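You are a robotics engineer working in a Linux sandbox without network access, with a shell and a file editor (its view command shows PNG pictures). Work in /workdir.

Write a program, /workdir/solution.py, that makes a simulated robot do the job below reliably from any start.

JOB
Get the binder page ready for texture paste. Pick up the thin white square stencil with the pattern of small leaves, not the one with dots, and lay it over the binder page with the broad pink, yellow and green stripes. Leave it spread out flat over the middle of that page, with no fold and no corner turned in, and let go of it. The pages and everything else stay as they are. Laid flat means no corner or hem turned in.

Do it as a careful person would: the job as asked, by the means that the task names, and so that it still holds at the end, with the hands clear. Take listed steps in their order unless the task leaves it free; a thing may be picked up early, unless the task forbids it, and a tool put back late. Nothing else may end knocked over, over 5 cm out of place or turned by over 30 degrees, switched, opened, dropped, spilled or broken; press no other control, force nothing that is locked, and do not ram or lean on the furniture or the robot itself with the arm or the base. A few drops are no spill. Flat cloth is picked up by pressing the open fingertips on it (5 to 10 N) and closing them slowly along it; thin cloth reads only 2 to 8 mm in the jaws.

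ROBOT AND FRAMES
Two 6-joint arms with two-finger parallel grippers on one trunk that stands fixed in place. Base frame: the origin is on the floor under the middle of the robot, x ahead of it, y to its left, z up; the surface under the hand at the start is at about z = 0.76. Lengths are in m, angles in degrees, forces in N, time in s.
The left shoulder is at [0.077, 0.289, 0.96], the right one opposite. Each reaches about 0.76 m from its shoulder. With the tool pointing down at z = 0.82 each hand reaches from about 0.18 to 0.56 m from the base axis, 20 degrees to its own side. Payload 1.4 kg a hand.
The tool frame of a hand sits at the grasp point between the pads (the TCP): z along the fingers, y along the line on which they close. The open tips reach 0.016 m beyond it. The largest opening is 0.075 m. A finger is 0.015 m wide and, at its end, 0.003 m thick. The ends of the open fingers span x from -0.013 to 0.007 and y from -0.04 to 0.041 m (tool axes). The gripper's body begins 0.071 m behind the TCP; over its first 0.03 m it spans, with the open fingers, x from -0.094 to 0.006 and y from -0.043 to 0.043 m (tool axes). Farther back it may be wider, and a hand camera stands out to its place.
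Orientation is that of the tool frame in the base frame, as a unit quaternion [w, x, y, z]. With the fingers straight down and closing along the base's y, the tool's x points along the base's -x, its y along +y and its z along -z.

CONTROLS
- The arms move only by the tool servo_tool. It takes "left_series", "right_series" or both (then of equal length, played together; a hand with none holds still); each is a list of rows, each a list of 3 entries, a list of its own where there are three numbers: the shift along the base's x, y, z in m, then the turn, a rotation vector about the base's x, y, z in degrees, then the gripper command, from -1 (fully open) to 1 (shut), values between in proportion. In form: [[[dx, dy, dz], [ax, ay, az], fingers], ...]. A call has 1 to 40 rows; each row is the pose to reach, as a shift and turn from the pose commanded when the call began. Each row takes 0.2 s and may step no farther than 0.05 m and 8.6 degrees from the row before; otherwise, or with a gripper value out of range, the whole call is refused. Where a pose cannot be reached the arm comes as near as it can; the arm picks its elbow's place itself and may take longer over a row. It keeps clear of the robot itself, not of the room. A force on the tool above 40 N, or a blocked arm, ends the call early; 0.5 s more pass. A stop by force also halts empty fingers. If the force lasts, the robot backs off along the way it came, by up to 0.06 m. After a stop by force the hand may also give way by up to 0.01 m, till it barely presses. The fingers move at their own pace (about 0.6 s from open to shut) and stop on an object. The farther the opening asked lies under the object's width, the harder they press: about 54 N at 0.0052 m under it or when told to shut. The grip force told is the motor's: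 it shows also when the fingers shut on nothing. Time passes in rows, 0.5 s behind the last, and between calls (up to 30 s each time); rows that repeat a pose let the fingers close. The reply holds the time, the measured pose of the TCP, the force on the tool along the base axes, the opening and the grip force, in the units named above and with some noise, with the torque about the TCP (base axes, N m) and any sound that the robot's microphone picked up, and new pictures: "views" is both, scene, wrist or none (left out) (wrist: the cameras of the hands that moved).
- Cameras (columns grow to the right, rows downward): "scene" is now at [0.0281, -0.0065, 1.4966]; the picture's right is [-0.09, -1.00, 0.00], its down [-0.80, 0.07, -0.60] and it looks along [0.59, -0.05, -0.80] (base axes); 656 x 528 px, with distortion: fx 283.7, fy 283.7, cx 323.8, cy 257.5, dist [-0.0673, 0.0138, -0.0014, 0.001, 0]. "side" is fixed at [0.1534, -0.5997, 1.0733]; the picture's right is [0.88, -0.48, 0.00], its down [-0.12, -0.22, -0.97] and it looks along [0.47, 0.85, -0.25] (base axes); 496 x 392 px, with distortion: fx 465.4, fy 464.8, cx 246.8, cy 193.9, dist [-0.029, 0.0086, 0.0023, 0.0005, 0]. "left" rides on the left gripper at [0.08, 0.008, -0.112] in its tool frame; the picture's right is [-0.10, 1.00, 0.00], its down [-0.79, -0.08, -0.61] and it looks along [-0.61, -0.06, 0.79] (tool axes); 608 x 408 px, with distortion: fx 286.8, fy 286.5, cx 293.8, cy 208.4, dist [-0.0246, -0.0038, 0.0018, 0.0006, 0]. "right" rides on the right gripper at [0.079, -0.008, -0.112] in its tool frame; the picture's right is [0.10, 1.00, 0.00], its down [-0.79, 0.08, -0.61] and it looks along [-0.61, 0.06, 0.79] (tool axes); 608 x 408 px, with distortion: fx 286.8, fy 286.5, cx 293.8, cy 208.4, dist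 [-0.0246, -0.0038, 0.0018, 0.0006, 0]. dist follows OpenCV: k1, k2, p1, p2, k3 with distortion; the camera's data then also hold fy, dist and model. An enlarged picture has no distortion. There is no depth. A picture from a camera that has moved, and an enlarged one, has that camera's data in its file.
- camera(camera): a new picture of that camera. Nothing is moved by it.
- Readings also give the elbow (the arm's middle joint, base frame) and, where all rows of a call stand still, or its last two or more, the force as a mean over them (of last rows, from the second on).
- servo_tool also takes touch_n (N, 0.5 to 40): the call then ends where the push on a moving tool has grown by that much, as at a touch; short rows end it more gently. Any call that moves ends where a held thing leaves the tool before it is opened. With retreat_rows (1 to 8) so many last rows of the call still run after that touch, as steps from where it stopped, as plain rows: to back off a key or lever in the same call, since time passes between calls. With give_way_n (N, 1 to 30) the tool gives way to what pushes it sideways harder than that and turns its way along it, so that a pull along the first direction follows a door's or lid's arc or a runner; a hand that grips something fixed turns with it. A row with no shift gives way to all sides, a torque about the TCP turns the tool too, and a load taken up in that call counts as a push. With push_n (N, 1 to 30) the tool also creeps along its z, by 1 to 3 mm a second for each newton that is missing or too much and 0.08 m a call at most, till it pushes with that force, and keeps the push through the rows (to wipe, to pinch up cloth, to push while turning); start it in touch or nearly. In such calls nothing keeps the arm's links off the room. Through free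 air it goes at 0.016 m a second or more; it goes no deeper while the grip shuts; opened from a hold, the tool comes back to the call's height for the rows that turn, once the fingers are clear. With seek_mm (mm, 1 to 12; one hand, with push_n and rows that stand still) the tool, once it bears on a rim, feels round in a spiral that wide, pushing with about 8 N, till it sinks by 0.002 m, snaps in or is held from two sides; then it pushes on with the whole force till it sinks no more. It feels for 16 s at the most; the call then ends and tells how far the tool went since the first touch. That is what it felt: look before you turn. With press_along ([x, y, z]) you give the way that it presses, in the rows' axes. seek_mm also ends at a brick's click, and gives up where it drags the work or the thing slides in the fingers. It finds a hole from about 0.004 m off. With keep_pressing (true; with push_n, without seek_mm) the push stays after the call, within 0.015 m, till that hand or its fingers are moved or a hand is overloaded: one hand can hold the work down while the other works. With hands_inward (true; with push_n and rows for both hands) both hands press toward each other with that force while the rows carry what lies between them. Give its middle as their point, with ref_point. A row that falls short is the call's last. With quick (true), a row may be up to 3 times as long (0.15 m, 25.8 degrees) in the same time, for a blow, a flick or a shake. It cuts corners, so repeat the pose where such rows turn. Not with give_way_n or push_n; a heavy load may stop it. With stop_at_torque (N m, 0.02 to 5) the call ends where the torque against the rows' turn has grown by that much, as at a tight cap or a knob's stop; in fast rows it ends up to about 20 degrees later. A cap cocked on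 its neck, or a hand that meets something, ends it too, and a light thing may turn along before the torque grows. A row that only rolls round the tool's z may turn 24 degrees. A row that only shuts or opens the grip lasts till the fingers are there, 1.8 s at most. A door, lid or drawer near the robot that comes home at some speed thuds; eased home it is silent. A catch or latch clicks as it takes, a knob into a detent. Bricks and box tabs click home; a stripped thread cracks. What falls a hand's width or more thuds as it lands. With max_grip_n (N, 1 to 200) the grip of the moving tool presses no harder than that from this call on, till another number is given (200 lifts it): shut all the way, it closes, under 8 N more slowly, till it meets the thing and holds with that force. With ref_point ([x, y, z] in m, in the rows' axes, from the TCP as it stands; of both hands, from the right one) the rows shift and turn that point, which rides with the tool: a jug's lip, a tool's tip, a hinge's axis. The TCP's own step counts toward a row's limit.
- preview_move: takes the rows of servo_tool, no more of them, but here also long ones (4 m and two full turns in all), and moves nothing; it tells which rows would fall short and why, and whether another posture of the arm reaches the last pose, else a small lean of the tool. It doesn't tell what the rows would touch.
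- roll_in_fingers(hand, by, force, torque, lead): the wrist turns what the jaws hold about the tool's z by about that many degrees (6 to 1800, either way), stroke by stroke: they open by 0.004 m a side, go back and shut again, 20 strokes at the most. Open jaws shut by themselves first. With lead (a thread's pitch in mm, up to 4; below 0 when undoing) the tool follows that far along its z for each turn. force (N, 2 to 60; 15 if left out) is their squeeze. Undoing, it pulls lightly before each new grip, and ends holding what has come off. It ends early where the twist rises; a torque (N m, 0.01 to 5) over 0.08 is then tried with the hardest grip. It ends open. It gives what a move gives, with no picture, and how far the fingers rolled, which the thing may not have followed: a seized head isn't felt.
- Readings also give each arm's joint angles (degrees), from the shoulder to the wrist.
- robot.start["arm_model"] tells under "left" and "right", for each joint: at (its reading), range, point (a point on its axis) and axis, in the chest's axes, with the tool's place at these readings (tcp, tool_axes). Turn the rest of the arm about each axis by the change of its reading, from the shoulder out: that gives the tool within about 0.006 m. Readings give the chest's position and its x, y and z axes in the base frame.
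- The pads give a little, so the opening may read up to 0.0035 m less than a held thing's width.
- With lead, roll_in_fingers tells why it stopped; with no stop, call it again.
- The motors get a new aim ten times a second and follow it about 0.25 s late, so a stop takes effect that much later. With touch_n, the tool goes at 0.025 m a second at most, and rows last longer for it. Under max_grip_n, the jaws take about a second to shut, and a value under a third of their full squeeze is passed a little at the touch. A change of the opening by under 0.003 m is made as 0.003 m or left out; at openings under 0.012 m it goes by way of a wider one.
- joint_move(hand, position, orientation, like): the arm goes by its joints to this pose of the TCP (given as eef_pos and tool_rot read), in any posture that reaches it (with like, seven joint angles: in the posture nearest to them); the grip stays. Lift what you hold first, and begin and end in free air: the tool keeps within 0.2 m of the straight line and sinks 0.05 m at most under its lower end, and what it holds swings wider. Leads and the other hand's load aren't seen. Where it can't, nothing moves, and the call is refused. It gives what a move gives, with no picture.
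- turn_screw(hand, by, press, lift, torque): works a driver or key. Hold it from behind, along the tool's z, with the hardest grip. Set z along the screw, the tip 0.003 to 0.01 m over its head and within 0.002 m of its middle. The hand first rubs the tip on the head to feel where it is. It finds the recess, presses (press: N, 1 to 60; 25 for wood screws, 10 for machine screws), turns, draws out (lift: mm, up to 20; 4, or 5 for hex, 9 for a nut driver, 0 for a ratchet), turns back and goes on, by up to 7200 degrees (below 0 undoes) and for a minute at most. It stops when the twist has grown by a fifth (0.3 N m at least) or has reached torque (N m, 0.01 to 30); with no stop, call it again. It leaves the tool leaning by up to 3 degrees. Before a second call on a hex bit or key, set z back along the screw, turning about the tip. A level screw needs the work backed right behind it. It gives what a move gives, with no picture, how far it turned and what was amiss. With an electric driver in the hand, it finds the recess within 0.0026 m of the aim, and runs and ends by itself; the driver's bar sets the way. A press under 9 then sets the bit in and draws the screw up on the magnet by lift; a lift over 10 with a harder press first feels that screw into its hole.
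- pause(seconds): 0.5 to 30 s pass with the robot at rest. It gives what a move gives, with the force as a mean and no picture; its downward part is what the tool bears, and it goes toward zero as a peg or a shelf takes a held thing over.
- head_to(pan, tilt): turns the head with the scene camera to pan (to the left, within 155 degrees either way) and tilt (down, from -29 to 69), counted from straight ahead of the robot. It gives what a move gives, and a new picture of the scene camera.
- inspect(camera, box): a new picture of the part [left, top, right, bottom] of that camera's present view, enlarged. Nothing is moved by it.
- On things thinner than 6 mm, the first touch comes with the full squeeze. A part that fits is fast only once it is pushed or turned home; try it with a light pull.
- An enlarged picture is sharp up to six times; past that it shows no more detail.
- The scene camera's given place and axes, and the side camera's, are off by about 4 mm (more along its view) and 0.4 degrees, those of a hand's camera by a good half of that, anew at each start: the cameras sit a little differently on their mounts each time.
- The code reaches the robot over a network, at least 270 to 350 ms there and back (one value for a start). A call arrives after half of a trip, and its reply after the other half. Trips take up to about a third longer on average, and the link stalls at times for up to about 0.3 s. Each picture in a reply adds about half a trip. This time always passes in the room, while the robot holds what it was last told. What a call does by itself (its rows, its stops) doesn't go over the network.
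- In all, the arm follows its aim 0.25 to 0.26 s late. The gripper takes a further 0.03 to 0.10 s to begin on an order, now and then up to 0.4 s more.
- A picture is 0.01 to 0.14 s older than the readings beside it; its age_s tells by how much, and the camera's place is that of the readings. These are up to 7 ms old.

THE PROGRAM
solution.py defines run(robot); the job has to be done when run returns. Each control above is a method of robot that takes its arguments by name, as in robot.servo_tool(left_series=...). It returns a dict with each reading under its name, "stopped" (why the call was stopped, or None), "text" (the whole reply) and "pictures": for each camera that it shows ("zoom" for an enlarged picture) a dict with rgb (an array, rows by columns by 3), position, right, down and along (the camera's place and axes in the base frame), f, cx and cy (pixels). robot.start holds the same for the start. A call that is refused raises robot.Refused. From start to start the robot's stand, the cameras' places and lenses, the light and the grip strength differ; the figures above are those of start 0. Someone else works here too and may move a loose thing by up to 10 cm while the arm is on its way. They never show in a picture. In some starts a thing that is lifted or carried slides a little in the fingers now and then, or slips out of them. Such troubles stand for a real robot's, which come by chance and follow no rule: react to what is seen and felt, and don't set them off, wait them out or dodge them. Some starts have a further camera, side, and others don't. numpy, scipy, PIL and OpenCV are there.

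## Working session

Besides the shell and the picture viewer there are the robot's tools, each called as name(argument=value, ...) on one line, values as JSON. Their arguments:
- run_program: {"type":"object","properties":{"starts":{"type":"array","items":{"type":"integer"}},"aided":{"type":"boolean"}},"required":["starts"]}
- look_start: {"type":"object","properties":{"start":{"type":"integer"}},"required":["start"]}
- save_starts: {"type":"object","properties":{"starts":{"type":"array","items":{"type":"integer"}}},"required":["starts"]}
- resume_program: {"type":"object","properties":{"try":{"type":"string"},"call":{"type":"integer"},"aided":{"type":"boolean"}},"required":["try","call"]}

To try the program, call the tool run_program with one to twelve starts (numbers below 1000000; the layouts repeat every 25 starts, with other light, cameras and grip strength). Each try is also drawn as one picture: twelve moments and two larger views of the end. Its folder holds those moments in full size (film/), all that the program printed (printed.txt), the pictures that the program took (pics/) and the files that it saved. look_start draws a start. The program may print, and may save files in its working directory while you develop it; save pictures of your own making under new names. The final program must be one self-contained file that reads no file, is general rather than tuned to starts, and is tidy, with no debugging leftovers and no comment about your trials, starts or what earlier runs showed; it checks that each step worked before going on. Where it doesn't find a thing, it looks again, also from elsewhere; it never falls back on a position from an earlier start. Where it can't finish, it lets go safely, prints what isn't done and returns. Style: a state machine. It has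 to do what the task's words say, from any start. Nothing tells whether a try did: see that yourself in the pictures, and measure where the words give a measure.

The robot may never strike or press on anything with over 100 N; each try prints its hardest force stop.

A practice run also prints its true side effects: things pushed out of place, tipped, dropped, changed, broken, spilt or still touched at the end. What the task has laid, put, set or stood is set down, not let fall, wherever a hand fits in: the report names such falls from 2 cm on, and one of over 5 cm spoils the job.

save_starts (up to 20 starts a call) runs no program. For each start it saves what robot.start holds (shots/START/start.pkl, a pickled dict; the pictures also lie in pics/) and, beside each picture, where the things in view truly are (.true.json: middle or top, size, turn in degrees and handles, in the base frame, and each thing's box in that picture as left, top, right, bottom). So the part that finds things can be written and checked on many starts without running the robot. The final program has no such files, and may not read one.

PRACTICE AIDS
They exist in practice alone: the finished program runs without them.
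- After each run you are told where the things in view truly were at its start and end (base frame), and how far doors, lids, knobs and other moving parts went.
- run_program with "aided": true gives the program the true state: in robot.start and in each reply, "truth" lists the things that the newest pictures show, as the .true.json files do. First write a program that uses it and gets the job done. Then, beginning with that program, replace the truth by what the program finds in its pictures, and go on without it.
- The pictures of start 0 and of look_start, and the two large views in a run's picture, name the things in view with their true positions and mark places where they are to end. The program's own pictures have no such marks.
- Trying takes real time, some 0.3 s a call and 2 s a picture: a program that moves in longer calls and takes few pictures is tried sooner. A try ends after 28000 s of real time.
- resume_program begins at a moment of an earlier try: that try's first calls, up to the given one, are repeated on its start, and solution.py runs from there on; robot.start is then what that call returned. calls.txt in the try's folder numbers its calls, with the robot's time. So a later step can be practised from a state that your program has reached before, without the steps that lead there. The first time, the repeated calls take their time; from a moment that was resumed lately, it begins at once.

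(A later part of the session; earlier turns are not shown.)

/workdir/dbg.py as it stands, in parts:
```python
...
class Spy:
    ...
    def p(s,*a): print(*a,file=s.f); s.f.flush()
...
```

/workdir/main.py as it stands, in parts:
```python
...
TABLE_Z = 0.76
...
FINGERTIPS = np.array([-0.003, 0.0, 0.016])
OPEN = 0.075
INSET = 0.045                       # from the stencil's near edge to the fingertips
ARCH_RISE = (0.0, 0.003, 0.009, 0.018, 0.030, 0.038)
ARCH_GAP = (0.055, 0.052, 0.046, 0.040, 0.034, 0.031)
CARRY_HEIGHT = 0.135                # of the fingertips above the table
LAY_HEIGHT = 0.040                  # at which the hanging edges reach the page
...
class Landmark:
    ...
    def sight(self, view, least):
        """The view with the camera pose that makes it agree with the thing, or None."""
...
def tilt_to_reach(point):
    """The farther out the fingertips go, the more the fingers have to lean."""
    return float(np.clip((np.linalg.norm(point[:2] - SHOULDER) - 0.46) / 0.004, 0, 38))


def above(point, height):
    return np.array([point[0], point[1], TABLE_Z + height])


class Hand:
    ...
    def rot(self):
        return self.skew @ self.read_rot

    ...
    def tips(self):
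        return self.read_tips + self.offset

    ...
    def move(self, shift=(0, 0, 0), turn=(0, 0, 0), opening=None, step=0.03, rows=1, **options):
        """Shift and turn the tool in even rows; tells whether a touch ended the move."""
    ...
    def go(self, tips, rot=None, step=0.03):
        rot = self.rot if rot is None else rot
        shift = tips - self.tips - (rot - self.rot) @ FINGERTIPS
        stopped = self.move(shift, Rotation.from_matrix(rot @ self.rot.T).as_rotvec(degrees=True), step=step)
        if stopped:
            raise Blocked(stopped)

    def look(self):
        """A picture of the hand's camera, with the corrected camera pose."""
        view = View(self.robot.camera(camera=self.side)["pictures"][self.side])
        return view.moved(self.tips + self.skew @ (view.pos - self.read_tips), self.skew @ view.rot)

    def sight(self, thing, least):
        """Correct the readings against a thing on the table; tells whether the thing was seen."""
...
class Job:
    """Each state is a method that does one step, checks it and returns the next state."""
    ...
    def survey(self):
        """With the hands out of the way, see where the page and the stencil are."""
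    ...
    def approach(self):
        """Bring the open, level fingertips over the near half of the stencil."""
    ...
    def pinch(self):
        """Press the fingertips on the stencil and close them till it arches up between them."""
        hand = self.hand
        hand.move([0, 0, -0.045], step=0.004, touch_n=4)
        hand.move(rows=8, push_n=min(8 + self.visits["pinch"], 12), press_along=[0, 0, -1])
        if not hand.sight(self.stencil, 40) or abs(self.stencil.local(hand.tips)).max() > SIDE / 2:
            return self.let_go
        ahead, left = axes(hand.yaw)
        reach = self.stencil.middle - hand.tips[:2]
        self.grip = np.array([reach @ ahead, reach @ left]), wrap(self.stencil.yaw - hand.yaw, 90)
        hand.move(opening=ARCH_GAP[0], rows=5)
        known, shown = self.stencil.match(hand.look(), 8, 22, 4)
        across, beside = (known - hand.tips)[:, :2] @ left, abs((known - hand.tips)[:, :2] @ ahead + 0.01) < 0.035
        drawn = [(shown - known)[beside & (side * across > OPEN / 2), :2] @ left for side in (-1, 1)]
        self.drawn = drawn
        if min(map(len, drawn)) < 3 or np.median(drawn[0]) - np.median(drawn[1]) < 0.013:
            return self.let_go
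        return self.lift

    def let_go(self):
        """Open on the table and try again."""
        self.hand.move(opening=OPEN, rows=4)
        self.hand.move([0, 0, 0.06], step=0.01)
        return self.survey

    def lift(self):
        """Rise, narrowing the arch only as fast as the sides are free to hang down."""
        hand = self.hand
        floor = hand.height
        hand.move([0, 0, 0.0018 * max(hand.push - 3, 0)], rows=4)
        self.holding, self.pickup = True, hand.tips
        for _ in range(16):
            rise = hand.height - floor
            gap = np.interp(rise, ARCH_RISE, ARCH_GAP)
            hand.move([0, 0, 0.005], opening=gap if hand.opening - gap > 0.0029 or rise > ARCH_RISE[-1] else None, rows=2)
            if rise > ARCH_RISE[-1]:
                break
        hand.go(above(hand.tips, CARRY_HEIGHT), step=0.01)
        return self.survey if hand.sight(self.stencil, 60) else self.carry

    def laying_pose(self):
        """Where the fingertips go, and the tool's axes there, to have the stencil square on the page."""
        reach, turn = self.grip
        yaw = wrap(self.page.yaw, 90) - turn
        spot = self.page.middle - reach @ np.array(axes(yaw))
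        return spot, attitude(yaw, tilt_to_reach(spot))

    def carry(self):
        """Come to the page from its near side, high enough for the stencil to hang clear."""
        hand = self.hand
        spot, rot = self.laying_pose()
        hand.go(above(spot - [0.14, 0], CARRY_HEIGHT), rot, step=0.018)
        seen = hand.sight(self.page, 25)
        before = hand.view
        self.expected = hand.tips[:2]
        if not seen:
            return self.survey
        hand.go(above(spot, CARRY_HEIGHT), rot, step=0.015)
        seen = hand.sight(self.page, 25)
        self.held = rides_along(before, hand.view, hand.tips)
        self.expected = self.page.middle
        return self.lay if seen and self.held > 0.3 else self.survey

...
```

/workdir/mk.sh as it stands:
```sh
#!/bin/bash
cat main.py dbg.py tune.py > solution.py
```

```bash
cd /workdir && grep -c . runs/010_start0/log.txt; grep '##\|>>' runs/010_start0/log.txt | tr '\n' ' ' | cut -c1-2500; echo; head -120 runs/010_start0/log.txt | cut -c1-150
```

```text
510
## survey    >> page [603.9  11.2] 2.3 0 stencil [ 382.5 -155.5] 2.7 0 ## judge ## approach ## pinch    >> grip [30. -1.] 0.0 drawn [(109, 8.0), (95, -7.1)] ## lift ## survey    >> page [603.9  11.1] 2.4 178 stencil [ 381.8 -151.5] 3.3 575 ## judge ## approach ## pinch    >> grip [32.8 -0.2] 0.1 drawn [(95, 10.6), (87, -9.4)] ## lift ## survey    >> page [603.9  11.2] 2.4 191 stencil [ 381.5 -148.4] 3.6 575 ## judge ## approach ## pinch    >> grip [31.9 -0.4] 0.0 drawn [(105, 10.2), (90, -10.7)] ## lift ## survey    >> page [603.9  11.2] 2.3 194 stencil [ 380.9 -148. ] 3.9 575 ## judge ## approach ## pinch    >> grip [32.5 -0.3] 0.1 drawn [(95, 10.2), (91, -10.9)] ## lift ## survey    >> page [603.9  11.2] 2.3 183 stencil [ 381.3 -147.3] 4.3 575 ## judge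 ## approach ## pinch    >> grip [31.  -0.9] -0.1 drawn [(112, 12.0), (85, -9.0)] ## lift ## survey    >> page [603.9  11.2] 2.4 183 stencil [ 381.8 -145.1] 4.5 565 ## judge ## approach ## pinch    >> grip [30.1 -1.9] 0.2 drawn [(111, 10.9), (93, -6.1)] ## lift ## survey    >> page [603.9  11.2] 2.3 176 stencil [ 382.5 -140.4] 5.3 558 ## judge ## approach ## pinch    >> grip [30.3 -0.8] 0.3 drawn [(110, 8.9), (106, -0.1)] ## let_go ## survey    >> page [603.9  11.2] 2.4 178 stencil [ 380.5 -138.1] 5.9 566 ## judge ## approach ## pinch    >> grip [31.7 -0. ] 0.1 drawn [(99, 10.9), (105, -1.1)] ## let_go ## survey    >> page [603.9  11.2] 2.3 181 stencil [ 380.8 -135.2] 5.8 547 ## judge ## approach ## pinch    >> grip [30.3 -1.5] 0.1 drawn [(112, 11.6), (100, -3.0)] ## lift ## survey    >> page [603.9  11.2] 2.3 181 stencil [ 378.7 -129.9] 6.6 502 ## judge ## approach ## pinch    >> grip [29.9 -1. ] -0.4 drawn [(113, 11.8), (81, -11.2)] ## lift ## survey    >> page [603.9  11.2] 2.4 176 stencil [ 376.1 -131.9] 7.5 482 ## judge ## approach ## pinch    >> grip [31.  -0.4] 0.5 drawn [(113, 12.6), (84, -13.0)] ## lift ## survey    >> page [603.9  11.2] 2.3 179 stencil [ 373.4 -133.8] 8.8 482 ## judge ## approach ## pinch    >> grip [30.2 -0.2] -0.1 drawn [(120, 12.8), (80, -11.7)] ## lift ## carry    >> held 0.58280075 ## lay ## survey ## not done: the stencil lies 272 mm from the middle of the page 

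## survey
1 mv [ -15.4 -320.2   25.2] -> tips [ 296.4 -441.2  218.7] [ 0.   0.3 -0.8] F [-3.9, 2.1, -2.7] w 75.0 0.0 
      ST [380, -150, 0] yaw 3 pitch 0 near 153 far 153 cz [0, 0, 0, 0] top 0 open 1.00 None
   >> page [603.9  11.2] 2.3 0 stencil [ 382.5 -155.5] 2.7 0
## judge
## approach
7 mv [0. 0. 0.] -> tips [ 297.1 -442.   218.8] [ 0.   0.1 -0.8] F [-2.1, 0.4, -1.7] w 75.0 0.2 
8 mv [  53.9  284.7 -133.8] -> tips [ 352.2 -156.9   86.9] [ 2.7 -0.4 -0.3] F [-6.2, -2.5, -1.1] w 75.0 0.0 
      ST [380, -150, 0] yaw 3 pitch 0 near 153 far 153 cz [0, 0, 0, 0] top 0 open 1.00 ([602, 16], None)
9    sight True 545 [ 354.7 -170.6   87. ] [ 3.4 -2.2 -2.5] off [  2.5 -13.8   0.1]
10 mv [ -4.3  13.  -37. ] -> tips [ 355.6 -155.8   52.7] [ 2.6  0.8 -0.1] F [-0.2, -0.7, 1.5] w 75.0 0.0 
11    sight True 500 [ 355.3 -157.1   51.8] [ 2.4  0.7 -0.4] off [  2.2 -15.1  -0.8]
12 mv [ -4.1   0.  -21.8] -> tips [ 349.4 -158.2   28.2] [ 2.8 -0.2 -0.5] F [3.8, 1.0, 0.8] w 75.0 0.1 
13    sight True 462 [ 349.6 -158.4   28. ] [ 2.8 -0.1 -0.4] off [  2.4 -15.2  -1. ]
14 mv [  1.4   1.3 -11. ] -> tips [ 351.6 -156.5   19.8] [ 2.7 -0.1 -0.4] F [-0.1, -0.3, 1.9] w 75.0 0.0 
15    sight True 416 [ 351.8 -156.8   20.1] [ 2.6 -0.1 -0.4] off [  2.6 -15.5  -0.7]
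## pinch
16 mv [  0.   0. -45.] -> tips [ 352.8 -155.9    1.8] [ 2.8 -0.  -0.3] F [-0.1, -0.4, -0.2] w 75.0 0.1 stopped in row 8 (right hand): the force on the
      ST [380, -149, 0] yaw 3 pitch 0 near 152 far 153 cz [0, 0, 0, 0] top 0 open 1.00 ([602, 16], None)
17 mv [0. 0. 0.] -> tips [ 353.7 -155.2    0.2] [2.9 0.2 0. ] F [-3.5, -1.8, 10.2] w 75.0 0.0 
      ST [381, -149, 0] yaw 3 pitch 0 near 153 far 152 cz [0, 0, 0, 0] top 0 open 1.00 ([602, 16], None)
18    sight True 332 [ 352.4 -156.     1.1] [2.7 0.2 0.1] off [  1.3 -16.3   0.1]
19 mv [0. 0. 0.] -> tips [ 352.6 -155.6    1.1] [2.7 0.2 0.1] F [-1.8, -1.2, 12.2] w 53.8 2.5 
      ST [380, -148, 4] yaw 2 pitch 1 near 134 far 152 cz [0, 0, 2, 1] top 21 open 0.98 ([602, 16], None)
   >> grip [30. -1.] 0.0 drawn [(109, 8.0), (95, -7.1)]
## lift
21 mv [ 0.   0.  16.6] -> tips [ 352.2 -155.3    2.7] [2.7 0.1 0.1] F [0.6, 0.1, 2.7] w 53.6 1.2 
      ST [380, -149, 4] yaw 2 pitch 0 near 137 far 152 cz [0, 0, 1, 1] top 21 open 0.97 ([602, 16], None)
22 mv [0. 0. 5.] -> tips [ 350.1 -156.8    3.7] [ 2.5 -0.4 -0.1] F [0.9, 0.4, -3.7] w 53.4 0.0 
      ST [379, -146, 0] yaw 3 pitch 0 near 152 far 152 cz [0, 0, 0, 0] top 0 open 1.00 ([602, 16], None)
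23 mv [0. 0. 5.] -> tips [ 348.4 -157.5    4.6] [ 2.4 -0.8 -0.3] F [1.4, -0.3, -2.1] w 53.4 0.0 
24 mv [0. 0. 5.] -> tips [ 348.  -158.3   11.4] [ 2.4 -0.8 -0.3] F [0.4, 0.1, -2.5] w 50.4 0.0 
25 mv [0. 0. 5.] -> tips [ 348.5 -157.9   16.9] [ 2.5 -0.6 -0.2] F [-0.1, -0.7, -0.9] w 44.4 0.0 
26 mv [0. 0. 5.] -> tips [ 348.4 -157.9   21.9] [ 2.5 -0.7 -0.2] F [3.3, 1.4, -2.0] w 41.4 0.0 
27 mv [0. 0. 5.] -> tips [ 347.8 -158.2   26.7] [ 2.5 -0.7 -0.2] F [1.0, 0.4, -1.7] w 41.4 0.1 
28 mv [0. 0. 5.] -> tips [ 349.5 -157.6   32.7] [ 2.5 -0.4 -0.4] F [-0.1, -0.3, -0.7] w 35.4 0.1 
29 mv [0. 0. 5.] -> tips [ 348.2 -158.2   35.7] [ 2.4 -0.8 -0.5] F [0.7, -0.5, -1.2] w 35.4 0.0 
30 mv [0. 0. 5.] -> tips [ 348.4 -158.5   40.2] [ 2.4 -0.6 -0.5] F [1.5, 0.1, -2.6] w 32.4 0.0 
31 mv [0. 0. 5.] -> tips [ 348.4 -158.3   45.1] [ 2.4 -0.6 -0.5] F [0.3, -0.9, -2.0] w 32.4 0.1 
32 mv [ 0.   0.  89.9] -> tips [ 350.9 -157.4  135.3] [ 2.4 -0.6 -0.5] F [-1.1, -0.6, -1.6] w 32.4 0.0 
33    sight True 533 [ 352.6 -158.8  133.8] [ 2.1 -0.5 -0.5] off [  3.  -17.7  -1.4]
## survey
34 mv [ -49.3 -298.2   84.9] -> tips [ 300.6 -437.4  225.7] [-0.1  1.  -0.1] F [-4.7, 3.0, -2.7] w 32.4 0.0 
   >> page [603.9  11.1] 2.4 178 stencil [ 381.8 -151.5] 3.3 575
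## judge
## approach
38 mv [0. 0. 0.] -> tips [ 299.7 -437.9  226. ] [ 0.3  0.8 -0. ] F [-1.8, 1.9, -1.7] w 75.0 0.1 
39 mv [  50.9  284.5 -141. ] -> tips [ 348.7 -154.8   86. ] [ 3.1 -0.1 -0.2] F [-4.5, -3.6, -0.4] w 75.0 0.0 
40    sight True 539 [ 350.9 -168.5   86. ] [ 3.8 -2.  -2.3] off [  2.2 -13.7   0.1]
41 mv [ -1.1  14.6 -36.1] -> tips [ 355.9 -153.5   51.3] [ 3.1  0.7 -0.7] F [0.5, -0.8, 1.5] w 75.0 0.1 
42    sight True 499 [ 355.9 -155.    50.4] [ 3.   0.7 -0.9] off [  2.3 -15.1  -0.9]
43 mv [ -5.4   1.5 -20.4] -> tips [ 350.3 -153.1   29.8] [ 3.3 -0.2 -0.6] F [1.6, -0.8, 2.8] w 75.0 0.0 
44    sight True 464 [ 350.5 -153.1   30.2] [ 3.3 -0.2 -0.5] off [  2.5 -15.2  -0.5]
45 mv [ -0.2  -0.2 -13.2] -> tips [ 350.6 -153.6   15.8] [ 3.2  0.1 -0.4] F [2.8, 0.4, 0.5] w 75.0 0.0 
46    sight True 395 [ 350.3 -153.6   15.5] [ 3.3  0.  -0.5] off [  2.2 -15.2  -0.8]
## pinch
47 mv [  0.   0. -45.] -> tips [ 348.7 -152.9    1.8] [ 3.4 -0.2 -0.4] F [-0.2, 0.5, 0.0] w 75.0 0.1 stopped in row 6 (right hand): the force on the t
48 mv [0. 0. 0.] -> tips [ 349.2 -151.6   -0.3] [ 3.4 -0.1 -0.1] F [-1.0, -1.1, 10.7] w 75.0 0.0 
      ST [379, -145, 0] yaw 3 pitch 0 near 152 far 152 cz [0, 0, 0, 0] top 0 open 1.00 ([602, 16], None)
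49    sight True 349 [ 349.1 -153.1    1. ] [ 3.1 -0.1 -0.1] off [  2.1 -16.7   0.5]
50 mv [0. 0. 0.] -> tips [ 349.5 -151.7    1.2] [ 3.  -0.3  0.4] F [0.7, 0.1, 12.0] w 53.1 2.0 
      ST [379, -143, 5] yaw 3 pitch 0 near 129 far 151 cz [0, 0, 1, 1] top 24 open 0.96 ([602, 16], None)
   >> grip [32.8 -0.2] 0.1 drawn [(95, 10.6), (87, -9.4)]
## lift
52 mv [ 0.   0.  16.2] -> tips [ 348.8 -152.4    2.7] [ 3.  -0.3  0.4] F [3.7, 2.4, 2.1] w 53.4 1.1 
      ST [378, -144, 5] yaw 3 pitch 1 near 131 far 151 cz [0, 0, 2, 1] top 24 open 0.98 ([602, 16], None)
53 mv [0. 0. 5.] -> tips [ 348.6 -152.3    3.6] [ 3.  -0.3  0.4] F [3.5, 0.7, 0.4] w 53.4 1.0 
      ST [379, -145, 5] yaw 4 pitch 0 near 135 far 152 cz [0, 0, 1, 1] top 23 open 0.98 ([602, 16], None)
54 mv [0. 0. 5.] -> tips [ 346.  -153.5    5.5] [ 3.  -0.9  0.1] F [2.0, 0.5, -1.4] w 53.1 0.1 
      ST [379, -143, 0] yaw 4 pitch 0 near 152 far 152 cz [0, 0, 0, 0] top 0 open 1.00 ([602, 16], None)
55 mv [0. 0. 5.] -> tips [ 343.5 -154.2    9.9] [ 3.  -1.2 -0. ] F [-1.6, -0.7, -0.8] w 50.1 0.1 
56 mv [0. 0. 5.] -> tips [ 343.2 -155.5   14.1] [ 3.1 -1.4 -0.4] F [0.1, -0.4, -2.5] w 46.2 0.0 
57 mv [0. 0. 5.] -> tips [ 343.9 -155.2   19.9] [ 3.1 -1.2 -0.4] F [-0.2, -0.3, -2.1] w 43.2 0.1 
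58 mv [0. 0. 5.] -> tips [ 344.1 -155.    25.4] [ 3.  -1.2 -0.3] F [1.7, 0.0, -1.9] w 39.1 0.1 
59 mv [0. 0. 5.] -> tips [ 343.7 -155.6   29.6] [ 3.  -1.4 -0.3] F [3.6, 1.4, -2.3] w 39.1 0.1 
60 mv [0. 0. 5.] -> tips [ 344.5 -155.3   34.2] [ 3.  -1.4 -0.3] F [3.2, 1.8, -2.7] w 36.1 0.0 
61 mv [0. 0. 5.] -> tips [ 343.8 -155.1   39.5] [ 3.1 -1.1 -0.3] F [2.3, 1.8, -2.3] w 36.1 0.0 
62 mv [0. 0. 5.] -> tips [ 344.  -155.2   44.9] [ 3.1 -1.1 -0.3] F [2.5, 0.0, -2.1] w 30.1 0.1 
63 mv [ 0.   0.  90.1] -> tips [ 344.8 -155.3  135.2] [ 3.1 -1.1 -0.3] F [0.1, 0.0, -1.8] w 30.1 0.1 
64    sight True 523 [ 345.3 -155.3  133.1] [ 3.  -1.  -0.2] off [  2.7 -16.7  -1.5]
## survey
65 mv [ -42.5 -300.6   85.4] -> tips [ 300.9 -437.6  225. ] [ 0.   0.8 -0.1] F [-3.8, 2.6, -2.7] w 30.1 0.1 
   >> page [603.9  11.2] 2.4 191 stencil [ 381.5 -148.4] 3.6 575
## judge
## approach
69 mv [0. 0. 0.] -> tips [ 300.9 -437.9  224.9] [-0.1  0.8 -0.1] F [0.0, 0.7, -0.4] w 75.0 0.1 
70 mv [  49.3  287.4 -139.9] -> tips [ 349.4 -152.4   87.4] [ 3.7 -0.2 -0.5] F [-2.8, -2.1, 0.6] w 75.0 0.1 
71    sight True 538 [ 351.6 -166.2   87.2] [ 4.4 -2.1 -2.6] off [  2.2 -13.7  -0.2]
72 mv [ -2.2  15.1 -37.2] -> tips [ 355.9 -149.8   52.3] [ 3.9  0.7 -0.7] F [1.2, -0.8, 2.0] w 75.0 0.0 
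73    sight True 504 [ 356.  -151.3   51.9] [ 3.7  0.7 -0.8] off [  2.3 -15.2  -0.6]
74 mv [ -5.8   0.8 -21.9] -> tips [ 350.4 -150.2   29.8] [ 3.3 -0.3 -0.5] F [0.9, -1.6, 2.5] w 75.0 0.1 
75    sight True 463 [ 350.5 -150.4   29.6] [ 3.4 -0.3 -0.5] off [  2.4 -15.4  -0.8]
76 mv [ -0.5  -0.1 -12.6] -> tips [ 349.6 -150.3   16.5] [ 3.5 -0.  -0.5] F [3.5, 0.9, 0.7] w 75.0 0.0 
77    sight True 406 [ 349.9 -150.4   16.6] [ 3.4 -0.1 -0.4] off [  2.6 -15.6  -0.8]
## pinch
78 mv [  0.   0. -45.] -> tips [ 349.  -150.3    1.9] [ 3.4  0.1 -0.1] F [-0.4, 0.0, 0.5] w 75.0 0.0 stopped in row 6 (right hand): the force on the t
      ST [379, -142, 0] yaw 4 pitch 0 near 152 far 153 cz [0, 0, 0, 0] top 0 open 1.00 ([602, 16], None)
79 mv [0. 0. 0.] -> tips [ 350.5 -149.7   -0.3] [3.4 0.4 0.1] F [-1.5, -1.7, 12.1] w 75.0 0.0 
      ST [379, -142, 0] yaw 3 pitch 0 near 153 far 153 cz [0, 0, 0, 0] top 0 open 1.00 ([602, 16], None)
80    sight True 344 [ 349.6 -150.     0.7] [3.6 0.4 0.1] off [  1.7 -15.9   0.3]
81 mv [0. 0. 0.] -> tips [ 350.1 -149.9    0.9] [3.6 0.4 0.1] F [-0.4, 1.0, 11.0] w 55.2 3.8 
      ST [379, -141, 5] yaw 3 pitch 0 near 130 far 151 cz [0, 2, 1, 1] top 23 open 0.96 ([602, 16], None)
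      ST [379, -141, 6] yaw 3 pitch -0 near 128 far 151 cz [0, 3, 1, 1] top 24 open 0.95 ([602, 16], None)
   >> grip [31.9 -0.4] 0.0 drawn [(105, 10.2), (90, -10.7)]
## lift
83 mv [ 0.   0.  14.4] -> tips [ 349.8 -149.5    2. ] [3.6 0.4 0.1] F [1.0, 0.2, 4.2] w 53.4 1.1 
      ST [379, -142, 6] yaw 3 pitch -0 near 128 far 150 cz [0, 3, 1, 1] top 24 open 0.95 ([602, 16], None)
84 mv [0. 0. 5.] -> tips [ 349.4 -149.7    2.9] [3.6 0.3 0.1] F [0.8, 1.0, 1.8] w 53.4 1.9 
      ST [379, -141, 6] yaw 3 pitch 0 near 127 far 151 cz [0, 0, 1, 1] top 25 open 0.95 ([602, 16], None)
85 mv [0. 0. 5.] -> tips [ 348.1 -150.4    4.4] [ 3.7  0.1 -0. ] F [0.1, -0.2, -1.3] w 53.1 0.6 
      ST [378, -144, 5] yaw 4 pitch 0 near 134 far 151 cz [0, 0, 1, 1] top 23 open 0.98 ([602, 16], None)
86 mv [0. 0. 5.] -> tips [ 346.4 -151.1    6.8] [ 3.6 -0.3 -0.1] F [1.2, 0.7, -2.3] w 50.1 0.1 
      ST [378, -142, 0] yaw 4 pitch 0 near 153 far 153 cz [0, 0, 0, 0] top 0 open 1.00 ([602, 16], None)
87 mv [0. 0. 5.] -> tips [ 344.9 -152.2   11.3] [ 3.6 -0.4 -0.4] F [1.4, -0.2, -2.2] w 50.1 0.2 
88 mv [0. 0. 5.] -> tips [ 345.1 -152.3   16.3] [ 3.6 -0.4 -0.4] F [0.7, 0.2, -1.6] w 44.2 0.0 
89 mv [0. 0. 5.] -> tips [ 346.7 -151.7   21.1] [ 3.7 -0.6 -0.5] F [-0.4, 0.6, -2.8] w 41.2 0.0 
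90 mv [0. 0. 5.] -> tips [ 345.2 -151.9   25.7] [ 3.6 -0.9 -0.5] F [1.2, 0.5, -2.7] w 41.2 0.1 
91 mv [0. 0. 5.] -> tips [ 345.8 -151.8   30.5] [ 3.7 -0.4 -0.4] F [1.9, -0.1, -2.3] w 38.2 0.0 
92 mv [0. 0. 5.] -> tips [ 345.6 -151.8   35.8] [ 3.7 -0.4 -0.4] F [1.2, -0.9, -1.8] w 38.2 0.0 
93 mv [0. 0. 5.] -> tips [ 346.4 -151.7   41.8] [ 3.7 -0.2 -0.1] F [1.2, 0.7, -1.7] w 32.2 0.0 
```

```bash
cd /workdir && tail -62 runs/010_start0/log.txt | cut -c1-150; grep -n "top [1-9]" runs/010_start0/log.txt | awk '{print $1}' | tr '\n' ' '; ls runs/010_start0/pics/*.png | tail -14
```

```text
      ST [371, -128, 1] yaw 9 pitch -1 near 152 far 152 cz [5, 2, 0, 1] top 5 open 1.00 ([602, 16], None)
345    sight True 366 [ 343.5 -138.3    0.3] [ 8.9 -0.2 -0.6] off [  2.6 -16.4  -0.2]
346 mv [0. 0. 0.] -> tips [ 343.8 -137.5    0.3] [ 8.9 -0.2 -0.6] F [-3.6, -1.0, 11.9] w 53.4 2.4 
      ST [371, -126, 6] yaw 9 pitch 0 near 126 far 150 cz [0, 0, 1, 1] top 25 open 0.93 ([602, 16], None)
   >> grip [30.2 -0.2] -0.1 drawn [(120, 12.8), (80, -11.7)]
## lift
348 mv [ 0.  0. 16.] -> tips [ 343.5 -137.2    1.7] [ 8.9 -0.2 -0.6] F [0.4, -0.2, 4.0] w 53.4 1.2 
      ST [371, -126, 6] yaw 9 pitch 0 near 125 far 150 cz [0, 0, 1, 1] top 25 open 0.93 ([602, 16], None)
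349 mv [0. 0. 5.] -> tips [ 343.9 -138.2    2.4] [ 8.8 -0.2 -0.6] F [-1.6, -1.3, 1.9] w 53.4 1.7 
      ST [371, -126, 6] yaw 9 pitch 0 near 124 far 150 cz [0, 0, 1, 1] top 27 open 0.93 ([602, 16], None)
350 mv [0. 0. 5.] -> tips [ 342.8 -138.6    4. ] [ 8.8 -0.4 -0.7] F [1.8, 1.1, -0.1] w 53.1 0.7 
      ST [370, -127, 7] yaw 9 pitch 0 near 123 far 150 cz [0, 0, 1, 1] top 30 open 0.93 ([602, 16], None)
351 mv [0. 0. 5.] -> tips [ 339.8 -139.3    7. ] [ 8.9 -1.  -0.9] F [-1.3, 0.1, -2.7] w 50.4 0.6 
      ST [367, -128, 9] yaw 9 pitch 0 near 118 far 149 cz [0, 0, 0, 1] top 35 open 0.91 ([602, 16], None)
352 mv [0. 0. 5.] -> tips [ 340.  -139.6   12.3] [ 8.9 -0.8 -0.8] F [1.3, 0.6, -2.0] w 46.7 0.7 
      ST [367, -128, 12] yaw 9 pitch 0 near 109 far 147 cz [0, 0, 0, 1] top 41 open 0.87 ([602, 16], None)
353 mv [0. 0. 5.] -> tips [ 339.7 -140.7   15.5] [ 8.9 -1.  -1. ] F [0.0, 0.4, -1.5] w 42.8 0.8 
      ST [366, -129, 15] yaw 9 pitch 0 near 102 far 143 cz [0, 0, 1, 1] top 45 open 0.83 ([602, 16], None)
354 mv [0. 0. 5.] -> tips [ 340.  -140.4   20.6] [ 8.8 -1.  -0.9] F [0.4, 0.0, -2.7] w 42.8 0.4 
      ST [367, -128, 18] yaw 9 pitch 0 near 98 far 140 cz [0, 0, 1, 1] top 50 open 0.82 ([602, 16], None)
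355 mv [0. 0. 5.] -> tips [ 338.9 -140.9   25.6] [ 8.9 -1.2 -0.9] F [0.6, 0.1, -1.9] w 37.0 0.6 
      ST [366, -129, 23] yaw 9 pitch 0 near 85 far 131 cz [0, 0, 1, 0] top 55 open 0.76 ([602, 16], None)
356 mv [0. 0. 5.] -> tips [ 339.7 -140.5   31.2] [ 8.7 -1.2 -1. ] F [1.6, 0.6, -2.3] w 37.0 0.5 
      ST [366, -129, 27] yaw 9 pitch 0 near 73 far 128 cz [0, 0, 0, 0] top 62 open 0.69 ([602, 16], None)
357 mv [0. 0. 5.] -> tips [ 340.2 -140.6   36.2] [ 8.7 -1.2 -1. ] F [-0.9, 0.0, -2.3] w 33.1 0.0 
      ST [366, -128, 30] yaw 9 pitch -1 near 56 far 120 cz [2, 1, 0, 0] top 67 open 0.60 ([602, 16], None)
358 mv [0. 0. 5.] -> tips [ 340.4 -140.4   40.3] [ 8.7 -1.3 -1.1] F [-0.6, -0.6, -2.1] w 33.1 0.4 
      ST [367, -128, 33] yaw 9 pitch -2 near 57 far 110 cz [6, 5, 0, 0] top 71 open 0.55 ([602, 16], None)
359 mv [0. 0. 5.] -> tips [ 339.6 -140.2   45.3] [ 8.9 -1.3 -1.1] F [-3.5, -1.2, -1.6] w 29.2 0.9 
      ST [367, -128, 38] yaw 9 pitch -3 near 49 far 102 cz [11, 9, 2, 3] top 77 open 0.49 ([602, 16], None)
360 mv [ 0.   0.  89.7] -> tips [ 342.  -139.1  136.1] [ 8.9 -1.3 -1.1] F [-0.8, -0.5, -2.6] w 29.2 0.1 
      ST [368, -126, 128] yaw 9 pitch -3 near 49 far 102 cz [101, 99, 92, 94] top 167 open 0.49 ([602, 16], None)
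361    sight False 0 [ 342.  -139.1  136.1] [ 8.9 -1.3 -1.1] off [  2.6 -16.4  -0.2]
## carry
362 mv [ 82.8 148.9  -5.8] -> tips [432.9   6.6 140.9] [ 4.9 35.7 -0.7] F [-5.4, -7.0, -1.9] w 29.2 0.5 
      ST [459, 15, 145] yaw 5 pitch 34 near 49 far 102 cz [76, 75, 158, 158] top 203 open 0.40 ([602, 16], None)
      ST [459, 15, 145] yaw 5 pitch 34 near 48 far 102 cz [76, 75, 158, 158] top 204 open 0.39 ([602, 16], None)
363    sight True 38 [442.9   2.8 120.5] [ 4.6 37.3 -0.6] off [ 12.5 -20.3 -20.7]
364 mv [131.2   7.7  15. ] -> tips [573.8  14.9 134.7] [ 1.9 35.9  0. ] F [-5.7, -2.7, -0.7] w 29.2 0.5 
      ST [582, 25, 155] yaw 2 pitch 32 near 49 far 102 cz [89, 87, 165, 167] top 212 open 0.41 ([602, 16], None)
      ST [582, 25, 156] yaw 1 pitch 32 near 48 far 102 cz [89, 87, 165, 167] top 212 open 0.41 ([602, 16], None)
365    sight True 81 [555.9  17.9 143.6] [ 1.6 33.6 -0. ] off [ -5.3 -17.3 -11.8]
   >> held 0.58280075
## lay
366 mv [ 17.6  -7.9 -43.9] -> tips [571.3   8.7  88.7] [ 2.9 33.6 -1.3] F [9.3, 7.8, 0.6] w 29.2 0.4 
      ST [601, 20, 100] yaw 3 pitch 32 near 49 far 103 cz [33, 32, 111, 111] top 157 open 0.40 ([602, 16], None)
      ST [601, 19, 100] yaw 3 pitch 32 near 48 far 102 cz [33, 32, 111, 111] top 157 open 0.40 ([602, 16], None)
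367    sight True 96 [576.1  12.6  89.3] [ 3.1 33.6 -1.3] off [ -0.6 -13.4 -11.1]
368 mv [ -2.6  -2.6 -19.6] -> tips [573.4  10.3  69.8] [ 2.7 34.8 -0.5] F [8.4, 7.5, -0.3] w 29.2 0.4 
      ST [599, 18, 81] yaw 3 pitch 33 near 48 far 102 cz [13, 12, 93, 94] top 139 open 0.39 ([602, 16], None)
369    sight True 90 [574.4  10.5  69.2] [ 2.7 34.8 -0.4] off [  0.4 -13.3 -11.7]
370 mv [ -0.7  -0.3 -29.2] -> tips [577.4  11.4  50.2] [ 2.1 36.1  0.1] F [2.5, 0.6, 0.5] w 29.2 0.8 
      ST [604, 18, 58] yaw 4 pitch 22 near 53 far 102 cz [1, 1, 55, 56] top 104 open 0.44 ([592, 12], None)
371 mv [  0.   0. -18.] -> tips [578.8  12.2  40. ] [ 1.5 36.7  1. ] F [0.0, 1.6, 0.8] w 75.0 0.1 
      ST [604, 15, 3] yaw 5 pitch -3 near 152 far 152 cz [11, 8, 2, 1] top 12 open 1.00 ([592, 12], None)
372 mv [0. 0. 0.] -> tips [578.8  12.2  39.9] [ 1.5 36.7  0.9] F [-0.7, 1.3, 0.7] w 75.0 0.0 
373 mv [-20.   0.  90.] -> tips [557.5   8.2 110.4] [ 2.1 35.1 -0. ] F [-1.3, -1.7, -2.4] w 75.0 0.1 
## survey
## not done: the stencil lies 272 mm from the middle of the page
374 mv [ 0.   0.  24.6] -> tips [558.5   9.8 142.2] [ 1.8 35.8  0.6] F [0.9, -0.4, -2.5] w 75.0 0.0 
375 mv [-248.9 -462.    71.3] -> tips [ 297.7 -438.9  225.8] [-0.2  0.8 -0.5] F [-5.1, 3.3, -3.9] w 75.0 0.0 
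END       ST [604, 15, 3] yaw 5 pitch -3 near 152 far 152 cz [11, 8, 2, 1] top 12 open 1.00 ([592, 12], None) {'rai': ([605, -129], None), 'str': ([59
24: 28: 62: 66: 68: 102: 103: 107: 109: 111: 144: 145: 149: 183: 184: 188: 190: 192: 225: 226: 230: 232: 234: 266: 270: 272: 295: 296: 300: 302: 324: 325: 329: 331: 333: 335: 362: 364: 367: 371: 373: 375: 377: 404: 406: 409: 413: 415: 417: 419: 421: 447: 449: 452: 456: 458: 460: 462: 464: 466: 468: 470: 472: 474: 476: 478: 480: 484: 485: 488: 489: 494: 495: 498: 501: 503: 510:END runs/010_start0/pics/369_scene.png
runs/010_start0/pics/370_zoom.png
runs/010_start0/pics/371_zoom.png
runs/010_start0/pics/374_right.png
runs/010_start0/pics/376_right.png
runs/010_start0/pics/378_right.png
runs/010_start0/pics/380_right.png
runs/010_start0/pics/383_right.png
runs/010_start0/pics/385_right.png
runs/010_start0/pics/400_right.png
runs/010_start0/pics/402_right.png
runs/010_start0/pics/404_right.png
runs/010_start0/pics/406_right.png
runs/010_start0/pics/408_right.png
```

```bash
cd /workdir && awk '/ST \[/{l=$0} /^## judge/{print l} /^## pinch/{p=1} /w 5[0-9]/{if(p){print "   " $0; p=0}}' runs/010_start0/log.txt | cut -c1-130; head -30 runs/010_start0/calls.txt | cut -c1-100
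```

```text
      ST [380, -150, 0] yaw 3 pitch 0 near 153 far 153 cz [0, 0, 0, 0] top 0 open 1.00 None
   19 mv [0. 0. 0.] -> tips [ 352.6 -155.6    1.1] [2.7 0.2 0.1] F [-1.8, -1.2, 12.2] w 53.8 2.5 
      ST [379, -146, 0] yaw 3 pitch 0 near 152 far 152 cz [0, 0, 0, 0] top 0 open 1.00 ([602, 16], None)
   50 mv [0. 0. 0.] -> tips [ 349.5 -151.7    1.2] [ 3.  -0.3  0.4] F [0.7, 0.1, 12.0] w 53.1 2.0 
      ST [379, -143, 0] yaw 4 pitch 0 near 152 far 152 cz [0, 0, 0, 0] top 0 open 1.00 ([602, 16], None)
   81 mv [0. 0. 0.] -> tips [ 350.1 -149.9    0.9] [3.6 0.4 0.1] F [-0.4, 1.0, 11.0] w 55.2 3.8 
      ST [378, -142, 0] yaw 4 pitch 0 near 153 far 153 cz [0, 0, 0, 0] top 0 open 1.00 ([602, 16], None)
   113 mv [0. 0. 0.] -> tips [ 348.7 -149.1    0.9] [ 3.9 -0.3  0.1] F [-0.1, -1.0, 13.0] w 52.9 2.2 
      ST [379, -142, 0] yaw 4 pitch 0 near 152 far 152 cz [0, 0, 0, 0] top 0 open 1.00 ([602, 16], None)
   144 mv [0. 0. 0.] -> tips [ 350.7 -147.1    1.1] [ 4.3 -0.3  0.1] F [1.1, -0.5, 13.2] w 53.6 2.1 
      ST [379, -140, 1] yaw 4 pitch -1 near 153 far 152 cz [6, 0, 0, 1] top 6 open 1.00 ([602, 16], None)
   176 mv [0. 0. 0.] -> tips [ 352.2 -144.7    1.4] [ 4.3 -0.4  0.2] F [-1.4, -0.4, 11.9] w 53.6 2.1 
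      ST [380, -135, 1] yaw 5 pitch -1 near 153 far 153 cz [6, 0, 0, 1] top 6 open 1.00 ([602, 16], None)
   208 mv [0. 0. 0.] -> tips [ 352.6 -142.1    0.8] [ 5.  -0.5  0. ] F [-0.8, -1.3, 12.3] w 53.6 2.8 
      ST [378, -133, 1] yaw 6 pitch -1 near 153 far 153 cz [6, 0, 0, 1] top 6 open 1.00 ([602, 16], None)
   229 mv [0. 0. 0.] -> tips [ 349.3 -141.6    1.2] [ 5.8 -0.7  0.1] F [-3.4, -1.8, 12.6] w 52.9 1.8 
      ST [378, -130, 1] yaw 6 pitch -2 near 153 far 153 cz [6, 4, 0, 0] top 6 open 1.00 ([602, 16], None)
   250 mv [0. 0. 0.] -> tips [ 350.8 -135.7    1.4] [ 5.8 -0.7  0.2] F [2.1, 1.7, 13.1] w 56.1 1.1 
      ST [376, -124, 1] yaw 6 pitch -2 near 153 far 153 cz [7, 5, 0, 0] top 7 open 1.00 ([602, 16], None)
   282 mv [0. 0. 0.] -> tips [ 349.3 -132.5    0.6] [ 6.7 -0.5 -0.1] F [0.5, -0.6, 13.6] w 53.8 1.9 
      ST [374, -126, 2] yaw 7 pitch -2 near 153 far 152 cz [9, 5, 0, 1] top 9 open 1.00 ([602, 16], None)
   314 mv [0. 0. 0.] -> tips [ 345.8 -135.1    0.4] [ 6.9 -0.7 -0.3] F [-2.5, -1.1, 11.4] w 53.4 2.0 
      ST [371, -128, 2] yaw 9 pitch -2 near 153 far 153 cz [9, 5, 0, 1] top 9 open 1.00 ([602, 16], None)
   346 mv [0. 0. 0.] -> tips [ 343.8 -137.5    0.3] [ 8.9 -0.2 -0.6] F [-3.6, -1.0, 11.9] w 53.4 2.4 
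1 2.7 s servo_tool
2 5.6 s servo_tool
3 7.0 s head_to
4 7.8 s inspect
5 8.4 s inspect
6 9.3 s inspect
7 11.0 s servo_tool
8 13.9 s servo_tool
9 14.2 s camera
10 16.0 s servo_tool
11 16.4 s camera
12 18.1 s servo_tool
13 18.5 s camera
14 20.0 s servo_tool
15 20.4 s camera
16 23.3 s servo_tool
17 25.8 s servo_tool
18 26.3 s camera
19 29.0 s servo_tool
20 29.4 s camera
21 31.5 s servo_tool
22 32.8 s servo_tool
23 34.1 s servo_tool
24 35.4 s servo_tool
25 37.2 s servo_tool
26 38.6 s servo_tool
27 39.8 s servo_tool
28 41.7 s servo_tool
29 43.0 s servo_tool
30 44.9 s servo_tool
```

```bash
cd /workdir && python3 - <<'E'
s=open('main.py').read()
old=s[s.index("    def lift(self):"):s.index("    def laying_pose(self):")]
new='''    def rise_to(self, goal):
        """Rise in small steps, narrowing the arch only as fast as its sides are free to hang down."""
        hand = self.hand
        for _ in range(14):
            rise = hand.height - self.pickup[2] + TABLE_Z
            if rise > goal:
                break
            gap = np.interp(rise, ARCH_RISE, ARCH_GAP)
            hand.move([0, 0, 0.005], opening=gap if hand.opening - gap > 0.0029 else None, rows=2)

    def lift(self):
        """Lift the arch, leaning the hand on the way so that the stencil will be level over the page."""
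        hand = self.hand
        self.holding, self.pickup = True, hand.tips
        lean = tilt_to_reach(self.laying_pose()[0]) - tilt_to_reach(hand.tips)
        hand.move([0, 0, 0.0018 * max(hand.push - 3, 0)], rows=4)
        self.rise_to(0.024)
        hand.move(turn=-lean * hand.rot[:, 1], step=0.015, ref_point=(hand.rot @ FINGERTIPS).tolist())
        self.rise_to(0.034)
        hand.move(opening=CARRY_GAP, rows=2)
        hand.go(above(hand.tips, CARRY_HEIGHT), step=0.01)
        return self.carry

'''
s=s.replace(old,new)
s=s.replace('''ARCH_RISE = (0.0, 0.003, 0.009, 0.018, 0.030, 0.038)
ARCH_GAP = (0.055, 0.052, 0.046, 0.040, 0.034, 0.031)
CARRY_HEIGHT = 0.135 ''','''PINCH_GAP = 0.054
ARCH_RISE = (0.0, 0.012, 0.024)
ARCH_GAP = (0.048, 0.041, 0.036)
CARRY_GAP = 0.031
CARRY_HEIGHT = 0.14  ''').replace("hand.move(opening=ARCH_GAP[0], rows=5)","hand.move(opening=PINCH_GAP, rows=5)")
s=s.replace('''        seen = hand.sight(self.page, 25)
        before = hand.view
        self.expected = hand.tips[:2]
        if not seen:
            return self.survey
''','''        before = hand.look()
''')
open('main.py','w').write(s)
E
cat > tune.py <<'E'
PANS={0: [-5.0, 53.5], 1: [-25.3, 62.0], 2: [-23.9, 60.9], 3: [-13.6, 61.8], 4: [-26.6, 58.7], 5: [6.7, 63.6], 6: [-21.2, 49.6], 7: [-18.0, 56.3], 8: [-18.8, 47.1], 9: [-5.6, 61.3], 10: [-18.3, 51.9], 11: [-7.5, 52.9], 12: [6.1, 54.7], 13: [0.5, 62.4], 14: [-9.5, 52.4], 15: [-14.6, 55.4], 16: [2.3, 64.7], 17: [7.8, 58.5], 18: [-15.1, 64.7], 19: [4.9, 62.7], 20: [-18.0, 55.6], 21: [-6.4, 57.3], 22: [-21.1, 65.1], 23: [9.9, 62.7], 24: [-19.5, 57.0], 25: [14.0, 55.9], 26: [-10.2, 51.5], 27: [-19.7, 63.6]}
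def start_of(robot): return min(PANS,key=lambda s:np.abs(np.array(PANS[s])-robot.start['head pan, tilt']).sum())
def tune(robot):
    G=globals(); G['INSET']={3:0.03,4:0.045,5:0.06}[start_of(robot)]
    def exp(J):
        S=J.hand.robot
        for g0 in (0.051,0.048,0.045,0.042):
            G['ARCH_GAP']=(g0,min(g0-0.006,0.042),0.036)
            J.survey(); J.approach()
            S.p('@@ inset',INSET,'g0',g0)
            if J.pinch()!=J.lift: S.p('@@ no buckle'); J.let_go(); continue
            J.lift(); J.hand.look(); S.p('@@ lifted',S.prev)
            h=J.hand; h.move([0.06,0.06,0],step=0.018); h.move([-0.06,-0.06,0],step=0.018); S.p('@@ shaken',S.prev)
            h.go(above(J.pickup,0.07),step=0.008); h.go(above(J.pickup,LAY_HEIGHT),step=0.005); S.p('@@ down  ',S.prev)
            h.move([0,0,-0.018],opening=OPEN,rows=6); J.holding=False; h.move([-0.02,0,0.09],step=0.01); S.p('@@ END   ',S.prev)
    Job.run=exp
E
./mk.sh
```

```text
(no output)
```

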